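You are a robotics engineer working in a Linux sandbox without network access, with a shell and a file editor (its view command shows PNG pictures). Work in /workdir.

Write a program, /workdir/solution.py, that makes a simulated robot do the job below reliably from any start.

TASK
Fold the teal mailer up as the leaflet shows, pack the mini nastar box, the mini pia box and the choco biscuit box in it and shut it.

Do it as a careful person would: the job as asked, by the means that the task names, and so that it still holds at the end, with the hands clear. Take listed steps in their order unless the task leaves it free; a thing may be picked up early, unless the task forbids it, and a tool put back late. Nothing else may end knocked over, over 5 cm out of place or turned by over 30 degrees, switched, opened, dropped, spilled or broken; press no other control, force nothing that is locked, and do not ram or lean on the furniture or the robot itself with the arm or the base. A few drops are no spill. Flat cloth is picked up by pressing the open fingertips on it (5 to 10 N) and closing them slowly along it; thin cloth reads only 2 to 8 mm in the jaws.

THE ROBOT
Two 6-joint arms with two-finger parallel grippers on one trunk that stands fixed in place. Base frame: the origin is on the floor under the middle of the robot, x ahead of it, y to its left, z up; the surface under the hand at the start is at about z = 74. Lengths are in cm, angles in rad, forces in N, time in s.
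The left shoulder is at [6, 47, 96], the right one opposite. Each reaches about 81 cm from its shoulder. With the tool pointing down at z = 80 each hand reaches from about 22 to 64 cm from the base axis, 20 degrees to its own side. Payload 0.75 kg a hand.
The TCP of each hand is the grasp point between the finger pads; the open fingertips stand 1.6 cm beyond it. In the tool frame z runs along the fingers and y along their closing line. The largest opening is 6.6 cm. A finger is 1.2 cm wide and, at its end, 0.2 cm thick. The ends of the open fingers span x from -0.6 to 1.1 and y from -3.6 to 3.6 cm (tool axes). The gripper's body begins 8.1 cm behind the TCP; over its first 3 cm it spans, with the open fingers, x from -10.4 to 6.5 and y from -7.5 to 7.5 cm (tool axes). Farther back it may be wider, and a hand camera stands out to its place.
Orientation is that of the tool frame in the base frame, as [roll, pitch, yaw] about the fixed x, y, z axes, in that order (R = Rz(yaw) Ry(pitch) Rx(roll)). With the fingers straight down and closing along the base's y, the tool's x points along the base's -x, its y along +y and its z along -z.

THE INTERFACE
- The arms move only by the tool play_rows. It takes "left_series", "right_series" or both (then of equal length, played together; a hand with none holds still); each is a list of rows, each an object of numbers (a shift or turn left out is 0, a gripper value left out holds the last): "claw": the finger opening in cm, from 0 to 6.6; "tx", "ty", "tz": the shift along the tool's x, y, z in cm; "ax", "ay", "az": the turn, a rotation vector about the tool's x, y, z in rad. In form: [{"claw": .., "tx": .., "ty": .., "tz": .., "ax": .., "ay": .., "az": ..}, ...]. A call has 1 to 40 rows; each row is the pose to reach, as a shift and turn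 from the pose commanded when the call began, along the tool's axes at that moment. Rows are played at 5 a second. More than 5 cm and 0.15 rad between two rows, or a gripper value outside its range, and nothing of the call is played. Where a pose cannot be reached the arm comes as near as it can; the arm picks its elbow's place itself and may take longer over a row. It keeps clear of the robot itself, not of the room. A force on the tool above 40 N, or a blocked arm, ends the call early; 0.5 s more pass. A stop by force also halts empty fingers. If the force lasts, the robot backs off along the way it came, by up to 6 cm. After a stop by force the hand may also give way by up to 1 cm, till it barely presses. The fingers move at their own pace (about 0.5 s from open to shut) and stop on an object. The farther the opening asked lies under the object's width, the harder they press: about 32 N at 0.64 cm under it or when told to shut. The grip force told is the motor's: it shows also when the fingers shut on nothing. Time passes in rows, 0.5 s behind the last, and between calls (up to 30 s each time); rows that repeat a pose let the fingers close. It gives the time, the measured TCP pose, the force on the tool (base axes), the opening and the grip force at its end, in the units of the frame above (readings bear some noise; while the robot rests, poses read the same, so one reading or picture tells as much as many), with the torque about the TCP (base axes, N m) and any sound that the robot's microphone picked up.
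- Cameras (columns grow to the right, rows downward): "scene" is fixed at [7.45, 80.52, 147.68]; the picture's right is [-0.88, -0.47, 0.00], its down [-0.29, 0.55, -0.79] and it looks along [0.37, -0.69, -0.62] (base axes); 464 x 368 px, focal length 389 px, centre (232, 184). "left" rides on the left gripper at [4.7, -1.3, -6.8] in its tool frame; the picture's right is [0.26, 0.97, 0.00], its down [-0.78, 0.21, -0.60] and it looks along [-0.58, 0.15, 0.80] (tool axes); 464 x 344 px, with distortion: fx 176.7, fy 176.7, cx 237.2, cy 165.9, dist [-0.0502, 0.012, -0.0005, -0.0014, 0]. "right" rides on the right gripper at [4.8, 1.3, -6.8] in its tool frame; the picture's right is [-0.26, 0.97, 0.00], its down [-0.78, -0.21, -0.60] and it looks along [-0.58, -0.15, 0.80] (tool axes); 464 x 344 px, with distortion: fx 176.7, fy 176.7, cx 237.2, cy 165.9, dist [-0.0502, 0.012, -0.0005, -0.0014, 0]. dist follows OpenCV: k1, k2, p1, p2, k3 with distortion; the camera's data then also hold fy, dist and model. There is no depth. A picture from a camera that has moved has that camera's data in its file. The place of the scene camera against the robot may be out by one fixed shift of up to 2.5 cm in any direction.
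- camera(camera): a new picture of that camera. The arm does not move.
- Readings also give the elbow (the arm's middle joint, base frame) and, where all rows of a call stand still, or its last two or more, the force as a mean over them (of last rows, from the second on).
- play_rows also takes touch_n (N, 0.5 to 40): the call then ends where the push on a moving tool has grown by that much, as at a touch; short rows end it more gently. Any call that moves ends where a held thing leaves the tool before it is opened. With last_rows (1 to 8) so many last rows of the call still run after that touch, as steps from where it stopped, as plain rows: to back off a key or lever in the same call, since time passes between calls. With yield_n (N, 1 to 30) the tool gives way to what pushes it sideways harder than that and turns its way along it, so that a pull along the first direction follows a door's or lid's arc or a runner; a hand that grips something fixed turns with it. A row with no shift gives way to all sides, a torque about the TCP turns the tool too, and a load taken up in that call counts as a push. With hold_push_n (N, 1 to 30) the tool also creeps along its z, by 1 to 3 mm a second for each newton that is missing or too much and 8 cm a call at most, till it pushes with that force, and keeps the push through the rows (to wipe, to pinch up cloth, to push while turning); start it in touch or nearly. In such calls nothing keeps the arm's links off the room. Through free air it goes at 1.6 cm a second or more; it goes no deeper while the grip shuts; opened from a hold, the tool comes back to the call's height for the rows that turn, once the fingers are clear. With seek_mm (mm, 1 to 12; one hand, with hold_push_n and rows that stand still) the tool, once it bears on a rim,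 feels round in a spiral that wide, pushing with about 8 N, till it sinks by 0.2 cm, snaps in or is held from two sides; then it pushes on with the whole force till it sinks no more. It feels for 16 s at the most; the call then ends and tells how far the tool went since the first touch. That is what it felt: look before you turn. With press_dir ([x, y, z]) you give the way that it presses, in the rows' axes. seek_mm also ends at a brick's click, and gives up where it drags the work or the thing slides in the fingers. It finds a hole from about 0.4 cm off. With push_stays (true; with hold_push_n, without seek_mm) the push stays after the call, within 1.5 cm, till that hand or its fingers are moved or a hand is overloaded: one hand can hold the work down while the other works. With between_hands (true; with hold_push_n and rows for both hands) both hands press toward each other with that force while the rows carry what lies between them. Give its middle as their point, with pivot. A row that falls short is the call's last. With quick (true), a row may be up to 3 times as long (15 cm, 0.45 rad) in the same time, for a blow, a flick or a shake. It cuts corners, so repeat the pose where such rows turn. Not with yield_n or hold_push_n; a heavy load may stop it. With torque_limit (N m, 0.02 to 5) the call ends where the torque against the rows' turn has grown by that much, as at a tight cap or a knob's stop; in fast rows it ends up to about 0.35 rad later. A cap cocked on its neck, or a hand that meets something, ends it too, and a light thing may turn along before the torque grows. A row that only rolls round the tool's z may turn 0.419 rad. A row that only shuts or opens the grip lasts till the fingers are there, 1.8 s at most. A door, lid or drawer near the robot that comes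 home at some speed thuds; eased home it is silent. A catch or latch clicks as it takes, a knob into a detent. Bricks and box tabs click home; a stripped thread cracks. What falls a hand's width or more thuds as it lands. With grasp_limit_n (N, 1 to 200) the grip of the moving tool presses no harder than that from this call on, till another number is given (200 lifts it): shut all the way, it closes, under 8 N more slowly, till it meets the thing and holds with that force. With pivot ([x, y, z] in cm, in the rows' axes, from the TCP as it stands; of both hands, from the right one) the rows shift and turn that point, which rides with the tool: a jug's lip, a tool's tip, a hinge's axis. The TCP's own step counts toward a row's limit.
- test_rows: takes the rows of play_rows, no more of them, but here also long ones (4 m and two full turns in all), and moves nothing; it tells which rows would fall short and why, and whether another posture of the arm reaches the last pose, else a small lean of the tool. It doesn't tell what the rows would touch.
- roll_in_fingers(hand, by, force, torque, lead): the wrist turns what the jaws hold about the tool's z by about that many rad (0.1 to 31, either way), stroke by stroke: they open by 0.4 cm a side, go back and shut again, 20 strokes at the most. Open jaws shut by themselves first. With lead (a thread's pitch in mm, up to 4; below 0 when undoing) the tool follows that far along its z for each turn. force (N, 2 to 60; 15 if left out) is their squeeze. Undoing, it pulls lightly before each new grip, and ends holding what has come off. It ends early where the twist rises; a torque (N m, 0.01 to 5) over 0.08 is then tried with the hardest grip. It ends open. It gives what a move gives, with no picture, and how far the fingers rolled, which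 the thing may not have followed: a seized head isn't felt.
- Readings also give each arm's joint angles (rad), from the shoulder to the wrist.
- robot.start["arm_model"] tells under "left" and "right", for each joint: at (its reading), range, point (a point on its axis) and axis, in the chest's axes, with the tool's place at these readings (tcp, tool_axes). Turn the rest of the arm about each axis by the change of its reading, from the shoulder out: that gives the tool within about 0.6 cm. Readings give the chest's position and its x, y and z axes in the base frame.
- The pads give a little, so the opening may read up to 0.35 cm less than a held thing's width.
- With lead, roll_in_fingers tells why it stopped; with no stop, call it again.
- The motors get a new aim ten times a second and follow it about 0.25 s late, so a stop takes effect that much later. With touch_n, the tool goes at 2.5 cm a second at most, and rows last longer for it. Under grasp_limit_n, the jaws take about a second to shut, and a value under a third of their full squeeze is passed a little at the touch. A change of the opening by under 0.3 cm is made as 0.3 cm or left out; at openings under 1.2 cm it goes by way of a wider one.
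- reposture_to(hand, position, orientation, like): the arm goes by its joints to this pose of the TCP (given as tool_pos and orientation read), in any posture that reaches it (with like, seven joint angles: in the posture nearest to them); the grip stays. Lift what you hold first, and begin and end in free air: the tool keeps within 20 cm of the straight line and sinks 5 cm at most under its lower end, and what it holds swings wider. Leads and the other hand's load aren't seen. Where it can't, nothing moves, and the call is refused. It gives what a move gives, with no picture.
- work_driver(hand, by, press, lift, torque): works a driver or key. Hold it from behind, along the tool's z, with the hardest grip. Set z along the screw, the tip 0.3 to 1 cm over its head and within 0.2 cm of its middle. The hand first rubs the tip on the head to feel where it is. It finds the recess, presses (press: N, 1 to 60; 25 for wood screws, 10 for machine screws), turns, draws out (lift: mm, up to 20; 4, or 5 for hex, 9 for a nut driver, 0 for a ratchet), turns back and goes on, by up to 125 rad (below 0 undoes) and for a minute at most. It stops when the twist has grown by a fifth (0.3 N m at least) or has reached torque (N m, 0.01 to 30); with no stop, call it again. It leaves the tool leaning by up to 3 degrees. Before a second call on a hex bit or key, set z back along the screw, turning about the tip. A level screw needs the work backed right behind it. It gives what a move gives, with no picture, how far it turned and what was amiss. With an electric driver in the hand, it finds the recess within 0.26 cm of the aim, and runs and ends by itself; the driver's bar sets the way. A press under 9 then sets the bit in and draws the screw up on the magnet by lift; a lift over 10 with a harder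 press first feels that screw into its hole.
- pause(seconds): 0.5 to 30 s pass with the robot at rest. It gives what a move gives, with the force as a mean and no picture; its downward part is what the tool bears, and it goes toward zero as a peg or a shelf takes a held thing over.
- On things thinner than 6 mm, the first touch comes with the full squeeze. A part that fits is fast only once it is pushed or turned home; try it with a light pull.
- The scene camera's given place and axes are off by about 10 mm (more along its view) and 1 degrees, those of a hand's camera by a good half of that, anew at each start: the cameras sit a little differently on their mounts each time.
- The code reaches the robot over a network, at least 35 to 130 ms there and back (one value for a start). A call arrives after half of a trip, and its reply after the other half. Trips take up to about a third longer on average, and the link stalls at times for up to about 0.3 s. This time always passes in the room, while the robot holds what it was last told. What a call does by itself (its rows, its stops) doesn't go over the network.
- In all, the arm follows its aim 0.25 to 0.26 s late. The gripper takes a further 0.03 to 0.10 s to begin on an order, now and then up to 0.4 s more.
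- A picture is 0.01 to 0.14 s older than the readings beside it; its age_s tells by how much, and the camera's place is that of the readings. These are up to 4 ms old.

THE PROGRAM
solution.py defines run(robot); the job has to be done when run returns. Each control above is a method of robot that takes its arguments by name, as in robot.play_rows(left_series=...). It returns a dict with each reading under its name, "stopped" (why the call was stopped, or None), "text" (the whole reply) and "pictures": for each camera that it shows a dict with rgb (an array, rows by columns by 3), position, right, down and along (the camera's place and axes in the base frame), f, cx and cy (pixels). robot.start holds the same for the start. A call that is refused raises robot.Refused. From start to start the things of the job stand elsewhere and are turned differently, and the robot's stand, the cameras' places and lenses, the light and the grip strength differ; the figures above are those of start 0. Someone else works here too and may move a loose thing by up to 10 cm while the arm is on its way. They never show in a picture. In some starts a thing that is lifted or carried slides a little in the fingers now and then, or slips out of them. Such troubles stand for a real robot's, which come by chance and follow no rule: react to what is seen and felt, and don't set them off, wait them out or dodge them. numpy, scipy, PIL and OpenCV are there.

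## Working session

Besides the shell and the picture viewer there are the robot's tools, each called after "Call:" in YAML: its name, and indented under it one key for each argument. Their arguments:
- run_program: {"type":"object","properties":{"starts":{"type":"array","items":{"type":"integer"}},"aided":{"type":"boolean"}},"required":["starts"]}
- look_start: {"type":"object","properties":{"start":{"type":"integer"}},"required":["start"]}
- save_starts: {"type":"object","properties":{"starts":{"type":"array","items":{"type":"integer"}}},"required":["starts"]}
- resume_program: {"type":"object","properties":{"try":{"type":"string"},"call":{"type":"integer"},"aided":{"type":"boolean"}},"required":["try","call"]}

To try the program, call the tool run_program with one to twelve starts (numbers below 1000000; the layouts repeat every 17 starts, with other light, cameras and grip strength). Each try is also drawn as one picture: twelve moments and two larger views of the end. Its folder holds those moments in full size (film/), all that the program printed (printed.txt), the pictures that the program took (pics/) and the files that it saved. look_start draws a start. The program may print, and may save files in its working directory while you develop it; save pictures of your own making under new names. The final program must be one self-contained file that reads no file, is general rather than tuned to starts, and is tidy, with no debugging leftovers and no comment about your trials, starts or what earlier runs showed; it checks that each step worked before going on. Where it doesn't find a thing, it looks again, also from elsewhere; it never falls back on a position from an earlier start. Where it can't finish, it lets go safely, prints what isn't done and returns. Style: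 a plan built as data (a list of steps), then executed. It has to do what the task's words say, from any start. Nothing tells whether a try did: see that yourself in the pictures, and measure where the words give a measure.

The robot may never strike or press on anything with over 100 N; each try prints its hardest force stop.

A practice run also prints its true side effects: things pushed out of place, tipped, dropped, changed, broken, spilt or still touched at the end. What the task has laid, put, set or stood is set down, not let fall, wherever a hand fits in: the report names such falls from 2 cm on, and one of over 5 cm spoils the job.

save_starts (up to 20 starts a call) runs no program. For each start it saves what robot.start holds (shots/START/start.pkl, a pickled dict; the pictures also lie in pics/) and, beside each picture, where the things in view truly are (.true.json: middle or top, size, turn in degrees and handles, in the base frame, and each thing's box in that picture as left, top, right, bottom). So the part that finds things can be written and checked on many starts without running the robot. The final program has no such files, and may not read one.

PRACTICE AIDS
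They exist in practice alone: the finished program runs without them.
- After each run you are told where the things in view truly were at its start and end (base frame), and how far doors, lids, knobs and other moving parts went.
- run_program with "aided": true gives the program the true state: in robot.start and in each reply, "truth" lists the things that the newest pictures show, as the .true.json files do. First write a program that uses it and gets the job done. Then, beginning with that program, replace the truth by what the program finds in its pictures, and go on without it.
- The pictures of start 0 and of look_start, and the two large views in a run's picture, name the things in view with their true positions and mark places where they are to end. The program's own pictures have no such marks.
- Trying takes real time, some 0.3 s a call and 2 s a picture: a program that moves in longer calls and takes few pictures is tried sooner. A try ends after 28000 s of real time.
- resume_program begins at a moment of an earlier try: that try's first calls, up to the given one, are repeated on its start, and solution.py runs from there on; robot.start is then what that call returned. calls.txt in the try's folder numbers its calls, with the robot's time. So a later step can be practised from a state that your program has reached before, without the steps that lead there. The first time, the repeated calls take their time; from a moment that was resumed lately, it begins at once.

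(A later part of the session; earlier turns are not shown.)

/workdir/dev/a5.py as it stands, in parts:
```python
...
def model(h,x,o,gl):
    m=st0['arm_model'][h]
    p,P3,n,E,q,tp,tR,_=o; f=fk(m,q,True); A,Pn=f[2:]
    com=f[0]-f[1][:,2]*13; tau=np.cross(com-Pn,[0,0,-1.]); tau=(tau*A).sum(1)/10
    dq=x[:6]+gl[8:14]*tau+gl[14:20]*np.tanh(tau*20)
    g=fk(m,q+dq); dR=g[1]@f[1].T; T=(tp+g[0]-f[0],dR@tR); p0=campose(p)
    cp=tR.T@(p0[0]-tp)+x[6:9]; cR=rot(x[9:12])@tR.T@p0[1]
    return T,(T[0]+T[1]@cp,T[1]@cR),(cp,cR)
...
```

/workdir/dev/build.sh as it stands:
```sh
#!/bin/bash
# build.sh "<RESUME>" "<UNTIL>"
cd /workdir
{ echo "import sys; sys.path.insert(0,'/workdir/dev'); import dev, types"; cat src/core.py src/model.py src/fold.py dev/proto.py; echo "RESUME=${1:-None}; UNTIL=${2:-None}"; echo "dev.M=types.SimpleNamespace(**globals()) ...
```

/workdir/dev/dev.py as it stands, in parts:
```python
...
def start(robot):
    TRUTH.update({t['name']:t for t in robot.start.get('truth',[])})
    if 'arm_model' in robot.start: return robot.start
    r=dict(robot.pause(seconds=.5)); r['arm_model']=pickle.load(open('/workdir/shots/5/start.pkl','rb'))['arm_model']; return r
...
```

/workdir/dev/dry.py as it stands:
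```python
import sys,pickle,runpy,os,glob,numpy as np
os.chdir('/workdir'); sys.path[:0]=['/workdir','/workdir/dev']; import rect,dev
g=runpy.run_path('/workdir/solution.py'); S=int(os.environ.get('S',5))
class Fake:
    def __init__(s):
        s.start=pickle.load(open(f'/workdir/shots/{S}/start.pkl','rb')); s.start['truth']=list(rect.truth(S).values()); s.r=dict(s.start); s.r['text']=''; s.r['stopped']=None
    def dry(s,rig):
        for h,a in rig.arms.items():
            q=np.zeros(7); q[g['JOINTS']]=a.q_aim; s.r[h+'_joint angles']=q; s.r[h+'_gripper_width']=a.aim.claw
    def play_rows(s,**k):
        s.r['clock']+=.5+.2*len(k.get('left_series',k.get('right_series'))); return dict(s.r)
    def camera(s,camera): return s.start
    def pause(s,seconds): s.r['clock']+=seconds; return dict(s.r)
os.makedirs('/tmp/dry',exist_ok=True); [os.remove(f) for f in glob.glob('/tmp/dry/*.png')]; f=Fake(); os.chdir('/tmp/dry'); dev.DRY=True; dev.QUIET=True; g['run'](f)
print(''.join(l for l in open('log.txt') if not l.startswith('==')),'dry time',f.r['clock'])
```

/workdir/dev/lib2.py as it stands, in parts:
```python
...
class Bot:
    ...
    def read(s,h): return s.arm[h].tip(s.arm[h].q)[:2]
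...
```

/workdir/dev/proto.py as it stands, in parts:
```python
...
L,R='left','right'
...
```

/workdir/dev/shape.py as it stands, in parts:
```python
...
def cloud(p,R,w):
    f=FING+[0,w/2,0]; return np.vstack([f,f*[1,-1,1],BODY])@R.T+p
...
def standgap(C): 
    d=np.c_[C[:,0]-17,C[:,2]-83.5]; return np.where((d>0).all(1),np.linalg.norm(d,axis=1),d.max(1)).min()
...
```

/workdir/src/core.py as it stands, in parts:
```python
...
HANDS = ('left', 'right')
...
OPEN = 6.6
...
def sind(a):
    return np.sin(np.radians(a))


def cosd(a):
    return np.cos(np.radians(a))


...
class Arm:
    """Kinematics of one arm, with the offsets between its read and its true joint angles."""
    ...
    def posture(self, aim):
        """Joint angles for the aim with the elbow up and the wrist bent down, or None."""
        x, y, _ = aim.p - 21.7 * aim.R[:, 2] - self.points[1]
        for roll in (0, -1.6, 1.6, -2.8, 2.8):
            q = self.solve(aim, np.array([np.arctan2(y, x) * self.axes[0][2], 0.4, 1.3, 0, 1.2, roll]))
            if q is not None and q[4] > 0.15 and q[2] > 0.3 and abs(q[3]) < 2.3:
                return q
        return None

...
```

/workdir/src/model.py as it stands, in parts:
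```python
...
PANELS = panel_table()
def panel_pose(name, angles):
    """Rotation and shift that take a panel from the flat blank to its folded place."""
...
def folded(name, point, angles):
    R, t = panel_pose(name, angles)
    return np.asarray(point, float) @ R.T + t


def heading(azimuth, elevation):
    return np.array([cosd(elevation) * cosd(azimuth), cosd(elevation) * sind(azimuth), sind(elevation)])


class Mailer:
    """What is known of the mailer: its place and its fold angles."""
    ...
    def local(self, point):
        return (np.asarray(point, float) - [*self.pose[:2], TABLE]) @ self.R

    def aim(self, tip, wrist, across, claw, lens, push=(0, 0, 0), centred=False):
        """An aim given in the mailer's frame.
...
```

View /workdir/start0/pics/000_scene.png

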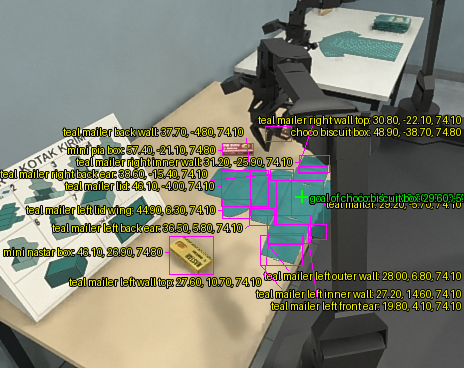

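View /workdir/leaf.png

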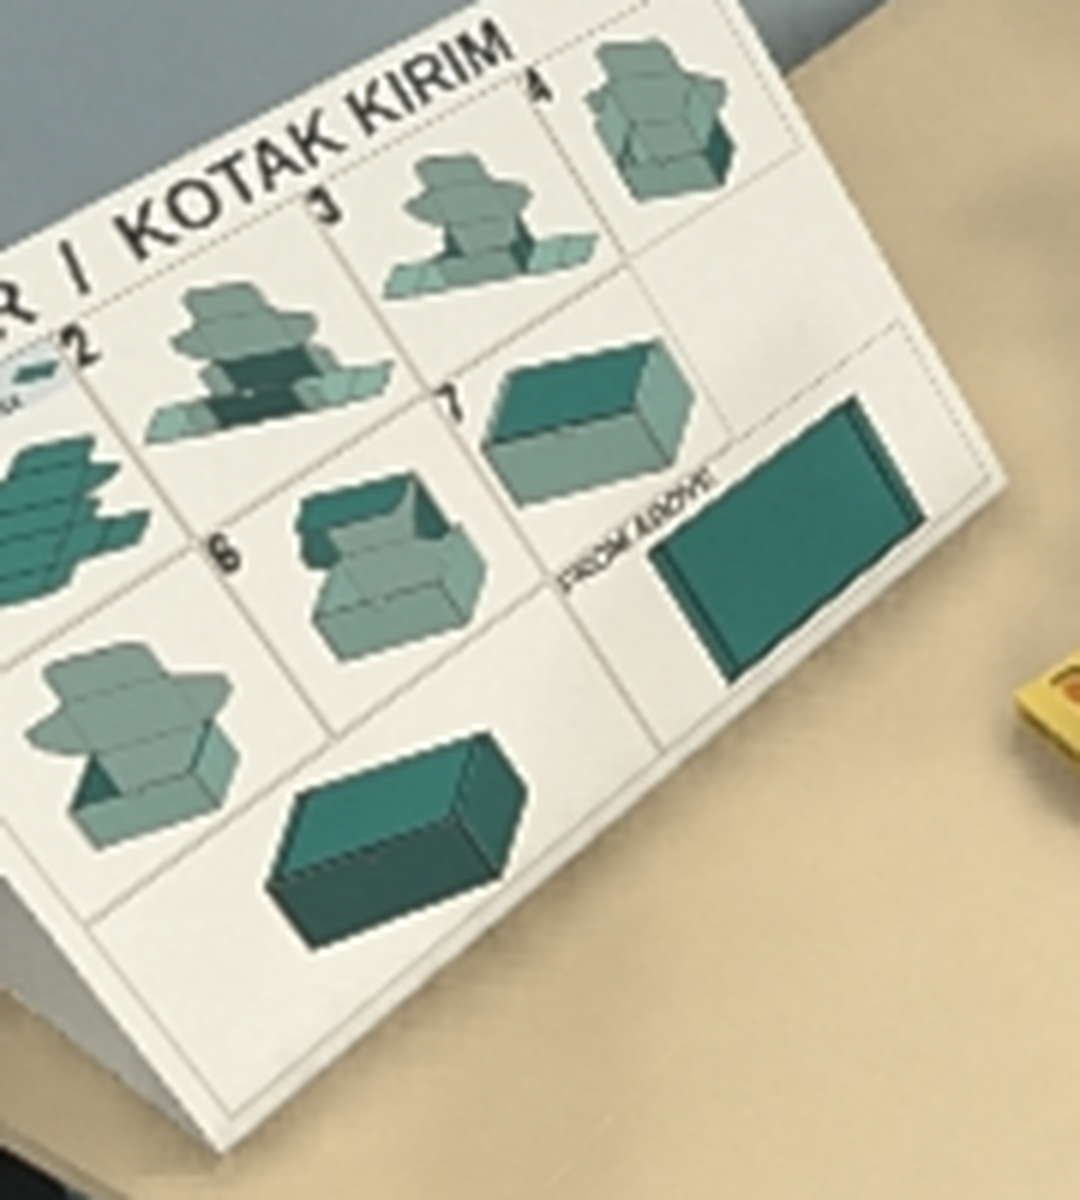

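```bash
cd /workdir; cat dev/vis0.py dev/a5.py; cat shots/5/pics/*scene*.true.json | python3 -c "
import json,sys
d=json.load(sys.stdin)
for t in (d if isinstance(d,list) else d.get('things',d)): print(json.dumps(t)[:330])
" | head -30
```

```text
import pickle,sys,cv2
import numpy as np
from scipy.spatial.transform import Rotation as Rot
from scipy.ndimage import map_coordinates
from scipy.optimize import least_squares
np.set_printoptions(precision=2,suppress=True,linewidth=200)
def rot(v): return Rot.from_rotvec(np.array(v,float)).as_matrix()
def rvec(R): return Rot.from_matrix(R).as_rotvec()
def campose(p): 
    R=np.column_stack([p['right'],p['down'],p['along']]); return np.array(p['position'],float),Rot.from_matrix(R).as_matrix()
def proj(p,pose,P):
    d=(P-pose[0])@pose[1]; z=np.maximum(d[...,2],1e-3); x=d[...,0]/z; y=d[...,1]/z
    if 'dist' in p:
        k1,k2,p1,p2,k3=p['dist']; r=np.minimum(x*x+y*y,6); g=1+k1*r+k2*r*r+k3*r**3
        x,y=x*g+2*p1*x*y+p2*(r+2*x*x), y*g+p1*(r+2*y*y)+2*p2*x*y
    return np.stack([p['f']*x+p['cx'],p.get('fy',p['f'])*y+p['cy']],-1)
HALF=[(0,-12.2),(8.4,-12.2),(8.45,-12.0),(10.3,-11.9),(12.86,-10.45),(12.86,-5.6),(12.5,-5.2),(12.5,-5.0),(16.08,-5.0),(16.1,-4.62),(23.92,-4.33),(23.92,4.33),(16.1,4.62),(16.08,5.0),(12.5,5.0),(12.5,5.2),(12.86,5.6),(12.86,10.45),(10.3,11.9),(8.45,12.0),(7.9,12.45),(9.3,12.8),(10.7,13.5),(12.3,14.7),(14.0,16.5),(14.0,18.7),(7.7,21.03),(7.7,21.66),(7.2,21.7),(7.2,26.3),(6.95,27.3),(6.2,28.08),(5.2,28.35),(0,28.35)]
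def outline(half=HALF):
    h=np.array(half,float); return np.vstack([h,(h*[-1,1])[-2:0:-1]])
def samples(poly,step=.5,margin=.25):
    P=[];N=[];I=[]
    for i,(a,b) in enumerate(zip(poly,np.roll(poly,-1,0))):
        L=np.linalg.norm(b-a)
        if L<2*margin+.1: continue
        t=(b-a)/L
        for s in np.linspace(margin,L-margin,max(1,int((L-2*margin)/step)+1)): P.append(a+t*s);N.append([t[1],-t[0]]);I.append(i)
    return np.array(P),np.array(N),np.array(I)
def maps(rgb):
    f=rgb.astype(np.float32)
    teal=(f[...,1]-f[...,0])/(f[...,1]+f[...,0]+20)
    return teal,f
def edges(p,pose,M,P,N,reach):
    """M=(centre,R). returns 3d pts, image normals, found pts"""
    c,R=M; P3=np.c_[P,np.zeros(len(P))]@R.T+c; N3=np.c_[N,np.zeros(len(P))]@R.T
    facing=((pose[0]-P3)*N3).sum(1)>0
    P3[:,2]=np.where(facing,74.0,74.3)
    q=proj(p,pose,P3); T3=np.cross([0,0,1],N3); t=proj(p,pose,P3+.05*T3)-q; t/=np.linalg.norm(t,axis=1)[:,None]+1e-9
    n=np.c_[t[:,1],-t[:,0]]; n*=np.sign(((proj(p,pose,P3+.05*N3)-q)*n).sum(1))[:,None]
    f=p['rgb'].astype(np.float32); g=cv2.GaussianBlur(f[...,0]-f[...,1],(0,0),.6); teal,_=maps(p['rgb']); red=f[...,0]
    s=np.arange(-reach-2,reach+2.01,.5); Q=q[:,None]+n[:,None]*s[None,:,None]
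    sm=lambda im:map_coordinates(im,[Q[...,1],Q[...,0]],order=1,mode='nearest')
    G=sm(g);Te=sm(teal);Re=sm(red)
    d=G[:,5:-3]-G[:,3:-5]; ok=(Te[:,:-8]>.2)&(Te[:,8:]<.05)&(Re[:,8:]>70)
    sc=np.where(ok,d,0)*(1-.5*np.abs(s[4:-4])/reach); k=sc.argmax(1); i=np.arange(len(k)); kk=np.clip(k,1,d.shape[1]-2)
    a,b_,c_=d[i,kk-1],d[i,kk],d[i,kk+1]; off=np.clip(.5*(a-c_)/np.minimum(a-2*b_+c_,-1e-6),-1,1)
    e=s[4:-4][kk]+off*.5; E=q+n*e[:,None]; H,W=g.shape
    good=(sc[i,k]>4)&(E[:,0]>3)&(E[:,0]<W-4)&(E[:,1]>3)&(E[:,1]<H-4)&(((P3-pose[0])@pose[1])[:,2]>2)
    return P3,n,E,good
def fit(p,M,poly,pose=None,reaches=(25,15,8,4,3,2)):
    pose=pose or campose(p); P,N,I=samples(poly)
    for reach in reaches:
        P3,n,E,g=edges(p,pose,M,P,N,reach)
        def mk(x): return pose[0]+x[:3],rot(x[3:])@pose[1]
        def res(x): return np.r_[((proj(p,mk(x),P3[g])-E[g])*n[g]).sum(1),x[:3]*.5,x[3:]*10]
        r=least_squares(res,np.zeros(6),loss='cauchy',f_scale=reach/4); pose=mk(r.x)
    return pose,r.fun[:-6],I[g]
def mpose(t):
    return np.array(t['centre'],float),rot([0,0,np.radians(t['yaw'])])
def draw(p,pose,M,poly,sc=2):
    im=cv2.resize(p['rgb'],None,fx=sc,fy=sc,interpolation=cv2.INTER_CUBIC)
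    P,N,I=samples(poly,.3,0.02); q=proj(p,pose,np.c_[P,np.zeros(len(P))+.2]@M[1].T+M[0])
    for x,y in q: 
        if abs(x)<1e4 and abs(y)<1e4: cv2.circle(im,(int((x+.5)*sc),int((y+.5)*sc)),1,(255,0,0),-1)
    return im
from vis0 import *
exec(open('a2.py').read().split('for h in')[0])
TIP={'left':[(6.61,-1,1,104,77),(6.61,-1,-1,104,131),(6.61,1,1,483,167),(6.61,1,-1,460,210),(3.49,-1,1,200,99),(3.49,-1,-1,194,152),(3.49,1,1,402,147),(3.49,1,-1,383,194),(1.01,-1,1,274,116),(1.01,1,1,334,130),(1.01,1,-1,318,178)],
'right':[(6.61,-1,1,46,133),(6.61,-1,-1,75,184),(6.61,1,1,476,19),(6.61,1,-1,479,85),(3.49,-1,1,136,109),(3.49,-1,-1,161,163),(3.49,1,1,366,46),(1.01,-1,1,213,88),(1.01,-1,-1,235,146),(1.01,1,1,281,68)]}
OBS={}
for h in('left','right'):
    obs=[]
    for r in rec:
        if r[0]!='pic' or r[1]!=h: continue
        c,p,st=r[1:4]; pose,res,_=fit(p,M,poly)
        P3,n,E,g=edges(p,pose,M,P,N,2)
        q=np.array(st[h+'_joint angles'])[J]; tp=np.array(st[c+'_tool_pos']);tR=Rot.from_euler('xyz',st[c+'_orientation']).as_matrix()
        obs.append((p,P3[g],n[g],E[g],q,tp,tR,pose))
    OBS[h]=obs[:15]
def model(h,x,o,gl):
    m=st0['arm_model'][h]
    p,P3,n,E,q,tp,tR,_=o; f=fk(m,q,True); A,Pn=f[2:]
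    com=f[0]-f[1][:,2]*13; tau=np.cross(com-Pn,[0,0,-1.]); tau=(tau*A).sum(1)/10
    dq=x[:6]+gl[8:14]*tau+gl[14:20]*np.tanh(tau*20)
    g=fk(m,q+dq); dR=g[1]@f[1].T; T=(tp+g[0]-f[0],dR@tR); p0=campose(p)
    cp=tR.T@(p0[0]-tp)+x[6:9]; cR=rot(x[9:12])@tR.T@p0[1]
    return T,(T[0]+T[1]@cp,T[1]@cR),(cp,cR)
for wf,wb,wi in((1e4,1e4,1e3),(100,1e4,1e3),(100,100,1e3),(100,100,.01)):
    def res(X):
        out=[];gl=X[32:]; Mr=rot([0,0,gl[2]])
        for i,h in enumerate(OBS):
            x=X[16*i:16*i+16]; pp=lambda p:dict(p,f=p['f']+x[12],fy=p['fy']+x[12],cx=p['cx']+x[13],cy=p['cy']+x[14],dist=p['dist']+np.r_[x[15]/100,0,0,0,0])
            for o in OBS[h]:
                P3=(o[1]-M[0])@Mr.T+M[0]+[gl[0],gl[1],0]; T,c,mount=model(h,x,o,gl)
                out.append(((proj(pp(o[0]),c,P3)-o[3])*o[2]).sum(1))
            t=np.array(TIP[h]); Q=np.c_[gl[3]+t[:,2]*gl[4],t[:,1]*(t[:,0]/2+gl[5]),gl[6]+0*t[:,0]]
            out.append(3*(proj(pp(o[0]),mount,Q)-(t[:,3:]/3-.5+[140,90])).ravel())
            out+=[x[:6]*20,x[6:9]*1,x[9:12]*50,x[12:]*wi]
        return np.concatenate(out+[gl[:2]*30,gl[2:3]*100,gl[8:14]*wf,gl[14:]*wb])
    X=np.zeros(52);X[36]=.6;X[38]=1.6
    r=least_squares(res,X,loss='soft_l1',f_scale=.5,max_nfev=25); X=r.x; gl=X[32:]
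    print('== res',np.median(abs(r.fun)).round(3),r.cost.round(),'M',gl[:2],np.degrees(gl[2]).round(2),'tip',gl[3:7],'flex',np.degrees(gl[8:14]),np.degrees(gl[14:]))
    for i,h in enumerate(OBS):
        x=X[16*i:16*i+16]; print(h,'dq',np.degrees(x[:6]),'cam',x[6:9],np.degrees(x[9:12]),x[12:], model(h,x,OBS[h][0],gl)[2][0])
{"name": "teal mailer", "centre": [34.9, 5.8, 74.1], "size": [17.6, 9.8, 0.3], "yaw": -82.0, "tilt": 0, "foot_top_z": [74.0, 74.3], "box": [235, 162, 307, 204]}
{"name": "mini nastar box", "centre": [22.4, 25.3, 74.8], "size": [11.0, 5.0, 1.6], "yaw": 104.0, "tilt": 0, "foot_top_z": [74.0, 75.6], "box": [161, 204, 207, 227]}
{"name": "teal mailer inside", "top": [35.2, 5.9, 74.3], "size": [13.2, 7.1], "yaw": -82.0}
{"name": "mini pia box", "centre": [34.4, -26.7, 74.8], "size": [10.5, 5.2, 1.6], "yaw": 109.0, "tilt": 0, "foot_top_z": [74.0, 75.6], "box": [378, 194, 428, 222]}
{"name": "choco biscuit box", "centre": [61.8, -10.9, 74.8], "size": [10.0, 4.8, 1.6], "yaw": -160.0, "tilt": 0, "foot_top_z": [74.0, 75.6], "box": [338, 77, 366, 116]}
{"name": "teal mailer left back ear", "centre": [41.6, 17.5, 74.1], "handles": [[41.1, 19.0, 74.1]], "moves": "turns", "axis": [0.99, 0.14, 0.0], "pivot": [42.2, 15.4, 74.1], "now": 0.0, "shut_open": [90.0, 0.0], "box": [221, 136, 240, 161]}
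{"name": "teal mailer left outer wall", "centre": [33.1, 18.2, 74.1], "moves": "turns", "axis": [0.99, 0.14, 0.0], "pivot": [33.6, 14.5, 74.1], "now": -0.0, "shut_open": [90.0, 0.0], "box": [205, 160, 237, 200]}
{"name": "teal mailer left wall top", "centre": [32.5, 22.1, 74.1], "moves": "turns", "axis": [0.99, 0.14, 0.0], "pivot": [32.6, 21.8, 74.1], "now": 0.0, "shut_open": [90.0, 0.0], "box": [203, 162, 208, 197]}
{"name": "teal mailer back wall", "centre": [43.3, 7.0, 74.1], "moves": "turns", "axis": [0.14, -0.99, 0.0], "pivot": [39.7, 6.5, 74.1], "now": -0.0, "shut_open": [90.0, 0.0], "box": [238, 135, 306, 165]}
{"name": "teal mailer left inner wall", "centre": [32.0, 26.0, 74.1], "handles": [[31.5, 28.8, 74.1]], "moves": "turns", "axis": [0.99, 0.14, 0.0], "pivot": [32.5, 22.4, 74.1], "now": 0.0, "shut_open": [90.0, 0.0], "box": [175, 162, 206, 197]}
{"name": "teal mailer left lid wing", "centre": [50.0, 18.4, 74.1], "handles": [[50.4, 21.5, 74.1]], "moves": "turns", "axis": [0.99, 0.14, 0.0], "pivot": [50.4, 15.8, 74.1], "now": 0.0, "shut_open": [90.0, 0.0], "box": [221, 109, 244, 135]}
{"name": "teal mailer left front ear", "centre": [25.0, 15.1, 74.1], "handles": [[25.2, 16.7, 74.1]], "moves": "turns", "axis": [0.99, 0.14, 0.0], "pivot": [25.1, 13.0, 74.1], "now": -0.0, "shut_open": [90.0, 0.0], "box": [217, 200, 237, 228]}
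{"name": "teal mailer right wall top", "centre": [37.2, -10.5, 74.1], "moves": "turns", "axis": [-0.99, -0.14, 0.0], "pivot": [37.1, -10.2, 74.1], "now": 0.0, "shut_open": [90.0, 0.0], "box": [336, 168, 339, 204]}
{"name": "teal mailer right inner wall", "centre": [37.8, -14.4, 74.1], "handles": [[38.2, -17.2, 74.1]], "moves": "turns", "axis": [-0.99, -0.14, 0.0], "pivot": [37.2, -10.8, 74.1], "now": 0.0, "shut_open": [90.0, 0.0], "box": [339, 168, 369, 204]}
{"name": "teal mailer right outer wall", "centre": [36.6, -6.6, 74.1], "moves": "turns", "axis": [-0.99, -0.14, 0.0], "pivot": [36.1, -2.9, 74.1], "now": -0.0, "shut_open": [90.0, 0.0], "box": [307, 165, 337, 205]}
{"name": "teal mailer right front ear", "centre": [28.1, -5.9, 74.1], "handles": [[28.6, -7.4, 74.1]], "moves": "turns", "axis": [-0.99, -0.14, 0.0], "pivot": [27.5, -3.8, 74.1], "now": -0.0, "shut_open": [90.0, 0.0], "box": [305, 204, 324, 232]}
```

```bash
cd /workdir; dev/build.sh; time python3 dev/dry.py
```

```text
- park right
- drag left (37, 0, -90)
- show
- hold left -6 8
- pry right right back ear 12.86 8 (0, -1, 0) {'right back ear': 45}
- leave left
- hold left -6 -8
- pry right right front ear 12.86 -8 (0, -1, 0) {'right front ear': 45}
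- leave left
- hold left -15 0
- raise_wall right back
   CLOSE r [ 5.  10.5  3.4] 17 fing-right back ear:0.7@14
   CLOSE r [6.  1.2 7. ] 16 fing-right back ear:0.7@6 fing-right wing:0.8@4 body-right wing:0.2@4
   CLOSE r [5.1 8.2 6.1] 13 fing-right back ear:0.7@8 fing-right wing:0.7@8 body-right wing:0.2@8
   CLOSE r [14.1  8.2  8.1] 6 body-right wing:0.2@0
- crease_wall right back 148
   CLOSE r [ 6.  -0.1  3.6] 23 fing-right wing:0.6@14 body-right wing:0.1@16 body-flap:0.4@10 fing-lid:0.8@14
   CLOSE r [14.   8.5  5.4] 15 body-right wing:0.1@4 fing-right wing:0.7@4 fing-lid:0.7@4
- raise_wall right front
   CLOSE r [ 12.2 -10.5   4.1] 5 stand:-1.0@4
   CLOSE r [  5.  -10.5   3.4] 17 stand:-1.9@2 fing-right front ear:0.7@12
TROUBLE the right hand cannot reach [34. -6. 81.]
 dry time 141.2
real	0m3.001s
user	0m2.954s
sys	0m0.096s
```

```bash
cd /workdir; cat > dev/opt.py <<'EOF'
"""dev only: search tool orientations with clearance"""
import sys,pickle,numpy as np,cv2,itertools
sys.path.insert(0,'/workdir/dev'); import shape
exec(open('/workdir/src/core.py').read()+open('/workdir/src/model.py').read())
from scipy.ndimage import distance_transform_edt
st=pickle.load(open('/workdir/shots/5/start.pkl','rb'))
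ARMS={h:Arm(st['arm_model'][h],st['chest position']) for h in HANDS}
DM={}
for n,(_,_,_,o) in PANELS.items():
    im=np.ones((700,700),np.uint8); cv2.fillPoly(im,[np.int32((np.array(o)+35)*10)],0); DM[n]=(distance_transform_edt(im)/10).astype(np.float32)
def poses(angles): return {n:panel_pose(n,angles) for n in PANELS}
def dist(C,n,T):
    P=(C-T[1])@T[0]; i=np.clip(((P[:,:2]+35)*10).astype(int),0,699); return np.hypot(DM[n][i[:,1],i[:,0]],np.maximum(np.abs(P[:,2]-.15)-.15,0))
BOX=Mailer(37,0,-90); NF=len(shape.FING)
def orient(s,az,el,roll):
    """wrist direction, across direction: roll 0 = other finger above; roll>0 = other finger toward +v"""
    w=heading(az,el); up=heading(az+180,90-el); side=heading(az+90,0)
    return w*[s,1,1],(up*cosd(roll)+side*sind(roll))*[s,1,1],(side*cosd(roll)-up*sind(roll))*[s,1,1]
def clear(aim,T,touch=(),detail=False,box=BOX,extra=None):
    C=shape.cloud(aim.p,aim.R,aim.claw); L=box.local(C); g={'stand':shape.standgap(C)-.7,'table':L[2*NF:,2].min()}
    far=np.r_[np.tile(shape.FING[:,2]<-2.5,2),np.ones(len(C)-2*NF,bool)]
    for n in PANELS:
        d=dist(L,n,T[n])
        g[n]=d[2*NF:].min() if n in touch or (abs(T[n][0][2,2]-1)<1e-6 and abs(T[n][1][2])<1e-6) else d.min()
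    if extra is not None: g['other']=extra.query(C[::3],distance_upper_bound=6)[0].min()-.5
    k=min(g,key=g.get); return (g[k],k) if not detail else {k:round(float(v),1) for k,v in g.items() if v<2}
def q6(h,aim):
    q=ARMS[h].posture(aim); return None if q is None else q.round(1)
EOF
cat > /tmp/t1.py <<'EOF'
exec(open('/workdir/dev/opt.py').read())
s=1;h='right'
for wall,t,other in(('back',1,{}),('front',-1,{'back':59})):
  for lens in(1,-1):
    print(wall,'lens',lens)
    for a in(0,20,40,60,80,100):
        ang={**other,wall:a,f'right {wall} ear':22}; T=poses(ang); best=[]
        tip=folded(wall,(7.3,t*10.3,-.7*max(0,cosd(1.2*a))),ang); tip[2]=max(tip[2],.6)
        for az,el,roll in itertools.product((-15,0,15),(10,20,30,37),(0,20,40,60,80)):
            w,ac,side=orient(s,az*t,el,-t*roll); aim=BOX.aim(tip,w,ac,OPEN,side*lens)
            c=clear(aim,T,(wall,f'right {wall} ear')); best.append((round(float(c[0]),1),az,el,roll,c[1]))
        best.sort(reverse=True); b=best[0]; w,ac,side=orient(s,b[1]*t,b[2],-t*b[3])
        print(a,best[:3],[x for x in best if x[1]==0][:2],q6(h,BOX.aim(tip,w,ac,OPEN,side*lens)))
EOF
time python3 /tmp/t1.py
```

```text
back lens 1
0 [(2.6, 15, 37, 0, 'table'), (2.6, 0, 37, 0, 'table'), (2.4, -15, 37, 0, 'right outer')] [(2.6, 0, 37, 0, 'table'), (2.3, 0, 37, 20, 'table')] [0.5 0.9 1.3 1.1 1.  2.7]
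20 [(1.5, -15, 30, 0, 'lid'), (1.3, -15, 37, 0, 'lid'), (1.3, -15, 30, 20, 'lid')] [(1.0, 0, 30, 0, 'right wing'), (0.8, 0, 37, 0, 'right wing')] [0.6 0.8 1.7 1.9 0.7 2.3]
40 [(1.5, -15, 20, 0, 'right wing'), (1.4, -15, 20, 20, 'lid'), (1.2, -15, 30, 0, 'right wing')] [(0.6, 0, 20, 40, 'right wing'), (0.5, 0, 10, 0, 'table')] [0.5 0.8 1.8 2.1 0.9 2.1]
60 [(1.5, -15, 10, 0, 'right wing'), (1.3, -15, 10, 20, 'right top'), (1.0, -15, 20, 40, 'right wing')] [(0.4, 0, 10, 20, 'right wing'), (0.3, 0, 10, 0, 'right wing')] [0.5 0.8 1.9 2.3 1.1 1.9]
80 [(0.8, -15, 10, 40, 'right wing'), (0.7, -15, 10, 20, 'right wing'), (0.4, 0, 10, 20, 'right wing')] [(0.4, 0, 10, 20, 'right wing'), (0.3, 0, 20, 20, 'right wing')] None
100 [(0.8, 0, 10, 40, 'right wing'), (0.3, 0, 20, 40, 'right wing'), (0.2, -15, 10, 40, 'right wing')] [(0.8, 0, 10, 40, 'right wing'), (0.3, 0, 20, 40, 'right wing')] [0.5 0.8 1.9 2.  1.2 1.3]
back lens -1
0 [(2.6, 15, 37, 40, 'table'), (2.6, 15, 37, 0, 'table'), (2.6, 0, 37, 40, 'table')] [(2.6, 0, 37, 40, 'table'), (2.6, 0, 37, 0, 'table')] [ 0.5  0.9  1.4  1.2  1.  -1.2]
20 [(1.4, -15, 30, 0, 'lid'), (1.3, -15, 37, 0, 'lid'), (1.2, -15, 30, 20, 'lid')] [(0.8, 0, 30, 0, 'right wing'), (0.6, 0, 37, 0, 'right wing')] [ 0.6  0.8  1.7  1.9  0.7 -0.8]
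40 [(1.6, -15, 20, 0, 'lid'), (1.4, 0, 20, 0, 'lid'), (1.4, -15, 30, 0, 'lid')] [(1.4, 0, 20, 0, 'lid'), (0.9, 0, 30, 0, 'right wing')] [ 0.5  0.8  1.8  2.1  0.9 -1.1]
60 [(1.7, -15, 10, 0, 'right top'), (1.6, -15, 20, 0, 'lid'), (1.5, -15, 10, 20, 'right outer')] [(1.4, 0, 10, 20, 'lid'), (1.3, 0, 20, 20, 'lid')] [ 0.5  0.8  1.9  2.2  1.1 -1.2]
80 [(1.6, -15, 10, 20, 'lid'), (1.4, 0, 10, 40, 'lid'), (1.4, -15, 20, 20, 'lid')] [(1.4, 0, 10, 40, 'lid'), (1.1, 0, 10, 60, 'lid')] None
100 [(1.6, -15, 10, 40, 'lid'), (1.4, 15, 10, 60, 'lid'), (1.4, 0, 10, 60, 'lid')] [(1.4, 0, 10, 60, 'lid'), (1.0, 0, 20, 80, 'lid')] None
front lens 1
0 [(2.6, 0, 37, 40, 'table'), (2.6, -15, 37, 40, 'table'), (2.1, 15, 37, 40, 'stand')] [(2.6, 0, 37, 40, 'table'), (1.7, 0, 37, 60, 'table')] [0.8 0.6 2.2 2.1 0.7 2.7]
20 [(3.1, 0, 37, 40, 'right front ear'), (2.7, -15, 37, 40, 'right front ear'), (2.3, 0, 37, 60, 'table')] [(3.1, 0, 37, 40, 'right front ear'), (2.3, 0, 37, 60, 'table')] [0.8 0.6 2.2 2.1 0.7 2.7]
40 [(3.7, -15, 37, 40, 'right front ear'), (3.6, -15, 37, 20, 'right front ear'), (3.5, 0, 37, 40, 'right front ear')] [(3.5, 0, 37, 40, 'right front ear'), (3.4, 0, 37, 80, 'table')] [0.7 0.6 2.  1.6 0.8 3. ]
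60 [(4.2, 15, 37, 20, 'right front ear'), (4.2, 0, 37, 20, 'right front ear'), (4.1, 15, 37, 80, 'right front ear')] [(4.2, 0, 37, 20, 'right front ear'), (4.0, 0, 30, 20, 'right front ear')] None
80 [(4.7, 15, 37, 20, 'right front ear'), (4.7, 0, 37, 20, 'right front ear'), (4.5, -15, 37, 40, 'right front ear')] [(4.7, 0, 37, 20, 'right front ear'), (4.4, 0, 30, 20, 'right front ear')] [0.8 0.4 2.2 2.3 0.5 2.4]
100 [(5.2, 15, 37, 20, 'right front ear'), (5.1, 0, 37, 20, 'right front ear'), (5.0, 0, 37, 0, 'right front ear')] [(5.1, 0, 37, 20, 'right front ear'), (5.0, 0, 37, 0, 'right front ear')] [0.8 0.4 2.1 2.2 0.5 2.5]
front lens -1
0 [(2.6, 0, 37, 0, 'table'), (2.5, -15, 37, 0, 'right outer'), (2.3, 0, 37, 20, 'table')] [(2.6, 0, 37, 0, 'table'), (2.3, 0, 37, 20, 'table')] [ 0.9  0.6  2.2  2.1  0.7 -1.2]
20 [(3.1, -15, 37, 0, 'right outer'), (3.0, 0, 37, 0, 'stand'), (2.9, 0, 37, 20, 'table')] [(3.0, 0, 37, 0, 'stand'), (2.9, 0, 37, 20, 'table')] [ 0.8  0.6  2.1  1.7  0.8 -1. ]
40 [(3.8, 0, 37, 40, 'right front ear'), (3.8, 0, 37, 20, 'right front ear'), (3.8, 0, 37, 0, 'stand')] [(3.8, 0, 37, 40, 'right front ear'), (3.8, 0, 37, 20, 'right front ear')] [ 0.8  0.5  2.1  2.   0.7 -0.3]
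60 [(4.9, 15, 37, 20, 'right front ear'), (4.7, 15, 37, 40, 'stand'), (4.6, 15, 30, 20, 'right front ear')] [(4.3, 0, 37, 40, 'right front ear'), (4.3, 0, 37, 20, 'right front ear')] None
80 [(5.3, 15, 37, 40, 'right front ear'), (5.3, 15, 37, 20, 'right front ear'), (5.1, 15, 37, 0, 'right front ear')] [(4.7, 0, 37, 40, 'right front ear'), (4.6, 0, 37, 60, 'right inner')] [ 0.8  0.4  2.2  2.2  0.5 -0.4]
100 [(5.8, 15, 37, 40, 'right front ear'), (5.7, 15, 37, 20, 'right front ear'), (5.5, 15, 37, 0, 'right front ear')] [(5.0, 0, 37, 0, 'right front ear'), (4.7, 0, 37, 40, 'right wing')] [ 0.8  0.5  2.1  2.1  0.5 -0.3]
real	0m2.703s
user	0m2.662s
sys	0m0.161s
```

```bash
cd /workdir; sed -i 's/abs(q\[3\]) < 2.3/abs(q[3]) < 2.75/' src/core.py; cat > /tmp/t1.py <<'EOF'
exec(open('/workdir/dev/opt.py').read())
s=1;h='right'
for wall,t,other in(('back',1,{'front':59}),('front',-1,{'back':88})):
  for claw in (0,OPEN):
    print(wall,'claw',claw)
    for a in(55,80,100,125,148):
        ang={**other,wall:a,f'right {wall} ear':22}; T=poses(ang); best=[]
        tip=folded(wall,(6.5,t*11,-np.interp(a,[50,110],[1,.15])),ang)
        for az,el,roll,lens in itertools.product((-10,0,10,20,30),(15,25,35,45),(0,30,60,90,120),(1,-1)):
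            w,ac,side=orient(s,az*t,el,t*roll); aim=BOX.aim(tip,w,ac,claw,side*lens)
            c=clear(aim,T,(wall,f'right {wall} ear')); best.append((round(float(c[0]),1),az,el,roll,lens,c[1][-5:]))
        best.sort(reverse=True); b=best[0]; w,ac,side=orient(s,b[1]*t,b[2],t*b[3])
        print(a,best[:2],[x for x in best if x[4]==-1 and x[1]<=10][:3],q6(h,BOX.aim(tip,w,ac,claw,side*b[4])))
EOF
time python3 /tmp/t1.py | tr -d "'"
```

```text
back claw 0
55 [(0.1, 30, 15, 90, 1,  wing), (0.0, 30, 45, 120, 1, lid)] [(0.0, 10, 45, 120, -1, lid), (0.0, 10, 45, 90, -1, lid), (0.0, 10, 45, 60, -1, lid)] None
80 [(0.6, 30, 15, 120, 1, lid), (0.4, 30, 15, 60, 1, lid)] [(0.0, 10, 45, 120, -1, lid), (0.0, 10, 45, 90, -1, lid), (0.0, 10, 45, 60, -1, lid)] [ 0.4  1.1  1.1  1.3  1.5 -1.7]
100 [(0.7, 30, 15, 120, 1, lid), (0.5, 30, 25, 120, 1, lid)] [(0.1, 10, 35, 60, -1, lid), (0.1, 10, 15, 30, -1,  wing), (0.1, 0, 15, 30, -1,  wing)] [ 0.5  1.   1.3  1.3  1.4 -1.8]
125 [(0.8, 30, 15, 120, 1, lid), (0.7, 30, 25, 120, 1, lid)] [(0.2, 10, 35, 90, -1,  wing), (0.1, 10, 45, 90, -1,  wing), (0.0, 10, 45, 120, -1,  wing)] [ 0.5  1.   1.4  1.4  1.4 -1.9]
148 [(0.9, 30, 25, 120, 1, lid), (0.8, 30, 45, 120, 1, lid)] [(0.6, 10, 45, 90, -1, lid), (0.6, 10, 35, 90, -1, lid), (0.5, 10, 45, 60, -1, lid)] [ 0.5  0.9  1.5  1.3  1.2 -1.8]
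back claw 6.6
55 [(1.3, -10, 15, 0, -1, lid), (1.0, -10, 25, 0, -1,  wing)] [(1.3, -10, 15, 0, -1, lid), (1.0, -10, 25, 0, -1,  wing), (0.5, 0, 15, 0, -1,  wing)] [ 0.5  0.8  1.7  2.   1.  -1. ]
80 [(0.7, 30, 15, 30, 1, lid), (0.6, 20, 15, 30, 1, lid)] [(0.4, 10, 15, 30, -1,  wing), (0.2, 10, 25, 30, -1,  wing), (0.2, -10, 15, 60, -1,  wing)] None
100 [(0.6, 30, 15, 30, -1, lid), (0.5, 30, 25, 120, 1, lid)] [(0.2, 10, 15, 0, -1,  wing), (0.1, 10, 35, 60, -1, lid), (0.1, 10, 25, 60, -1, lid)] [ 0.5  1.   1.2  1.3  1.5 -0.1]
125 [(0.9, 30, 15, 0, 1, lid), (0.9, 30, 15, 0, -1, lid)] [(0.3, 10, 15, 30, -1, lid), (0.3, 10, 15, 0, -1,  wing), (0.2, 10, 45, 90, -1,  wing)] [0.5 0.9 1.5 1.4 1.4 2.3]
148 [(0.8, 30, 45, 120, 1, lid), (0.8, 30, 45, 120, -1, lid)] [(0.6, 10, 45, 90, -1, lid), (0.6, 10, 35, 90, -1, lid), (0.5, 10, 45, 60, -1, lid)] [ 0.6  0.9  1.4  0.9  1.1 -1.5]
front claw 0
55 [(4.1, -10, 45, 120, 1, stand), (3.8, 0, 45, 60, -1, stand)] [(3.8, 0, 45, 60, -1, stand), (3.6, 0, 45, 0, -1,  wing), (3.5, 0, 45, 30, -1, stand)] [0.8 0.5 2.1 1.6 0.6 0.3]
80 [(5.3, 10, 45, 60, -1, t ear), (4.6, 10, 35, 60, -1, t ear)] [(5.3, 10, 45, 60, -1, t ear), (4.6, 10, 35, 60, -1, t ear), (4.3, 0, 45, 60, -1,  wing)] [ 0.9  0.4  2.2  1.9  0.4 -1.8]
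100 [(5.6, 30, 45, 60, -1, stand), (5.4, 20, 35, 60, -1, t ear)] [(4.5, 10, 35, 60, -1,  wing), (3.8, 10, 25, 60, -1, table), (3.6, 10, 45, 60, -1, flap)] None
125 [(4.7, 30, 35, 60, -1, table), (4.2, 30, 35, 0, -1, inner)] [(2.7, 10, 35, 60, -1,  wing), (2.6, 10, 25, 60, -1, t top), (2.0, 10, 45, 60, -1, flap)] None
148 [(2.6, 30, 35, 90, -1,  wing), (2.3, 30, 35, 60, -1,  wing)] [(1.3, 10, 25, 90, -1, outer), (1.3, 0, 25, 90, -1, t top), (1.2, 0, 35, 0, -1,  wing)] None
front claw 6.6
55 [(3.6, 0, 45, 0, -1,  wing), (3.6, 0, 35, 0, -1, t ear)] [(3.6, 0, 45, 0, -1,  wing), (3.6, 0, 35, 0, -1, t ear), (3.4, 10, 45, 0, -1, stand)] [ 0.9  0.4  2.1  1.7  0.5 -0.6]
80 [(5.5, 30, 45, 0, -1, stand), (4.9, 0, 45, 0, 1, stand)] [(4.8, 10, 45, 30, -1,  wing), (4.7, -10, 45, 60, -1, stand), (4.5, 10, 35, 30, -1, stand)] None
100 [(5.6, 30, 25, 0, -1, stand), (5.5, 10, 45, 60, -1, flap)] [(5.5, 10, 45, 60, -1, flap), (5.0, 10, 35, 60, -1, t ear), (4.7, 0, 45, 60, -1,  wing)] None
125 [(5.7, 30, 35, 60, -1,  wing), (4.9, 20, 35, 60, -1,  wing)] [(4.1, 10, 25, 60, -1,  wing), (3.8, 10, 35, 60, -1,  wing), (3.7, 10, 35, 90, -1,  wing)] None
148 [(3.9, 30, 35, 60, -1, k ear), (3.8, 30, 45, 90, -1,  wing)] [(2.3, 10, 35, 60, -1, k ear), (2.3, 10, 25, 60, -1, k ear), (1.9, 10, 35, 90, -1,  wing)] None
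real	0m5.488s
user	0m5.596s
sys	0m0.072s
```

```bash
cd /workdir; cat > /tmp/t1.py <<'EOF'
exec(open('/workdir/dev/opt.py').read())
s=1;h='right'
wall,t,other='back',1,{'front':59}
for a in(60,80,100,115,130,148):
    ang={**other,wall:a,f'right {wall} ear':15}; T=poses(ang); best=[]
    tip=folded(wall,(7.2,t*10.8,-.15),ang); claw=np.interp(a,[90,140],[OPEN,2.8])
    for az,el,roll in itertools.product((-20,-10,0,10,20),(10,17,24,31),(20,40,60,80,100,120,140,160)):
        w,ac,side=orient(s,az*t,el,-t*roll); aim=BOX.aim(tip,w,ac,claw,-side)
        c=clear(aim,T,(wall,f'right {wall} ear')); best.append((round(float(c[0]),1),az,el,roll,c[1][-5:]))
    best.sort(reverse=True); b=best[0]; w,ac,side=orient(s,b[1]*t,b[2],-t*b[3])
    print(a,best[:5],q6(h,BOX.aim(tip,w,ac,claw,-side)))
wall,t,other='front',-1,{'back':88}
for a in(60,100,125,148):
    ang={**other,wall:a,f'right {wall} ear':22}; T=poses(ang); out=[]
    tip=folded(wall,(7.2,t*10.8,-.15),ang)
    for az,el,roll in ((0,37,0),(10,37,0),(0,28,0),(10,28,0),(0,37,-30),(0,50,-30),(0,37,30)):
        w,ac,side=orient(s,az*t,el,-t*roll); aim=BOX.aim(tip,w,ac,OPEN,-side)
        c=clear(aim,T,(wall,f'right {wall} ear')); q=q6(h,aim); out.append((round(float(c[0]),1),c[1][-5:],None if q is None else (float(q[3]),float(q[4]))))
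    print(a,out)
EOF
time python3 /tmp/t1.py | tr -d "'"
```

```text
60 [(1.0, 10, 10, 20, lid), (1.0, 0, 10, 20, lid), (1.0, -10, 10, 20, lid), (1.0, -20, 17, 20, lid), (1.0, -20, 10, 20, lid)] [ 0.4  0.9  1.6  1.7  1.3 -1.2]
80 [(1.2, -10, 10, 20, lid), (1.1, -10, 17, 20, lid), (1.1, -20, 17, 20, lid), (1.1, -20, 10, 20, lid), (1.0, 20, 10, 40, lid)] [ 0.5  0.8  1.9  2.2  1.1 -1.5]
100 [(1.1, -20, 10, 40, lid), (1.0, 10, 17, 60,  wing), (1.0, 10, 10, 60, lid), (1.0, 0, 10, 60, lid), (1.0, -10, 10, 60, lid)] [ 0.7  0.7  2.1  2.5  1.1 -2.1]
115 [(1.0, 0, 17, 80, lid), (0.8, 20, 24, 100, lid), (0.8, 20, 17, 100, lid), (0.8, 10, 17, 100, lid), (0.8, 10, 10, 80, t top)] [ 0.6  0.7  2.   2.   1.1 -2.6]
130 [(0.8, 20, 24, 120, lid), (0.7, 20, 24, 140, lid), (0.7, 10, 24, 120, lid), (0.7, 10, 17, 20, lid), (0.7, 0, 31, 120,  wing)] [ 0.5  0.8  1.7  1.4  1.1 -3. ]
148 [(1.1, 20, 24, 20, inner), (1.0, 20, 31, 20, lid), (1.0, 10, 31, 20, lid), (1.0, 10, 24, 20, lid), (0.8, 20, 31, 140, lid)] [ 0.5  0.8  1.7  1.5  1.1 -1.2]
60 [(2.4,  wing, (1.9, 0.6)), (3.9,  wing, (2.2, 0.5)), (2.5,  wing, (2.1, 0.8)), (3.8, stand, (2.4, 0.8)), (3.6, stand, (2.0, 0.6)), (4.2, stand, (1.4, 0.4)), (2.6,  wing, (1.8, 0.6))]
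100 [(0.6,  wing, (1.7, 0.6)), (2.0,  wing, (2.0, 0.5)), (1.0,  wing, (1.9, 0.8)), (2.5,  wing, (2.2, 0.7)), (2.8,  wing, (1.8, 0.6)), (1.8, flap, (1.2, 0.5)), (1.2,  wing, (1.7, 0.7))]
125 [(0.1,  wing, (1.6, 0.7)), (1.1,  wing, (1.9, 0.5)), (0.6,  wing, (1.9, 0.8)), (1.8,  wing, (2.2, 0.7)), (1.3,  wing, (1.7, 0.7)), (0.0, flap, (1.2, 0.5)), (0.0,  wing, (1.6, 0.7))]
148 [(0.9,  wing, (1.6, 0.7)), (0.1,  wing, (1.9, 0.6)), (1.0,  wing, (1.8, 0.8)), (1.2,  wing, (2.1, 0.8)), (0.0,  wing, (1.7, 0.7)), (0.0,  wing, (1.2, 0.5)), (0.0, lid, (1.6, 0.7))]
real	0m2.333s
user	0m2.028s
sys	0m0.259s
```

```bash
cd /workdir; cat > /tmp/t1.py <<'EOF'
exec(open('/workdir/dev/opt.py').read())
s=1;h='right'
wall,t,other='back',1,{'front':59}
print('A')
for a in(115,130,140,148):
    ang={**other,wall:a,f'right {wall} ear':15}; T=poses(ang); best=[]
    for az,el,roll,claw,v in itertools.product((0,10,20,30),(17,24,31),(80,95,110),(2,3.5,5),(9.8,10.8)):
        tip=folded(wall,(7.4,t*v,-.15),ang)
        w,ac,side=orient(s,az*t,el,-t*roll); aim=BOX.aim(tip,w,ac,claw,-side)
        c=clear(aim,T,(wall,f'right {wall} ear')); best.append((round(float(c[0]),1),az,el,roll,claw,v,c[1][-5:]))
    best.sort(reverse=True); print(a,best[:4])
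print('B')
for a in(62,75,100,125,148):
    ang={**other,wall:a,f'right {wall} ear':22}; T=poses(ang); best=[]
    for az,el,roll,v in itertools.product((30,40,50),(15,22,30,40),(30,60,90,120,150),(10,11)):
        tip=folded(wall,(7.4,t*v,-np.interp(a,[50,110],[.7,.15])),ang)
        w,ac,side=orient(s,az*t,el,t*roll); aim=BOX.aim(tip,w,ac,0,side)
        c=clear(aim,T,(wall,f'right {wall} ear')); best.append((round(float(c[0]),1),az,el,roll,v,c[1][-5:],aim))
    best.sort(key=lambda x:-x[0]); print(a,[b[:-1] for b in best[:4]],q6(h,best[0][-1]))
EOF
time python3 /tmp/t1.py | tr -d "'"
```

```text
A
115 [(1.5, 30, 24, 110, 3.5, 9.8, table), (1.5, 10, 24, 95, 5, 9.8, lid), (1.4, 30, 31, 110, 5, 9.8, lid), (1.4, 20, 31, 110, 5, 9.8, lid)]
130 [(1.6, 30, 31, 110, 5, 9.8,  wing), (1.2, 30, 31, 110, 3.5, 9.8,  wing), (1.2, 30, 31, 110, 2, 9.8,  wing), (1.1, 30, 24, 110, 2, 9.8, table)]
140 [(1.2, 30, 31, 110, 2, 9.8,  wing), (1.1, 30, 31, 110, 5, 9.8, inner), (1.1, 30, 31, 110, 3.5, 9.8,  wing), (0.7, 30, 31, 110, 5, 10.8,  wing)]
148 [(1.1, 30, 31, 110, 2, 9.8,  wing), (0.8, 30, 31, 110, 3.5, 9.8, inner), (0.6, 30, 31, 110, 5, 9.8, inner), (0.6, 30, 31, 95, 2, 9.8,  wing)]
B
62 [(0.5, 40, 15, 90, 10, table), (0.5, 50, 15, 90, 10,  wing), (0.5, 50, 22, 60, 10, lid), (0.4, 40, 15, 60, 11,  wing)] None
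75 [(1.0, 50, 15, 90, 10,  wing), (0.9, 30, 15, 90, 10,  wing), (0.8, 30, 15, 60, 10, table), (0.8, 40, 15, 60, 10, table)] None
100 [(1.5, 50, 22, 150, 10, lid), (1.4, 40, 22, 150, 10, lid), (1.4, 50, 15, 90, 10, lid), (1.3, 40, 15, 90, 10, lid)] None
125 [(1.8, 50, 30, 150, 10, lid), (1.7, 40, 30, 150, 10, lid), (1.6, 30, 22, 120, 10, table), (1.6, 40, 22, 120, 10, table)] [ 0.5  1.1  1.   1.   1.6 -1.1]
148 [(1.9, 50, 40, 150, 10, lid), (1.8, 30, 40, 120, 10, lid), (1.8, 40, 40, 120, 10, lid), (1.8, 50, 40, 120, 10, lid)] [ 0.6  1.   1.2  0.8  1.4 -1.1]
real	0m2.824s
user	0m2.656s
sys	0m0.190s
```

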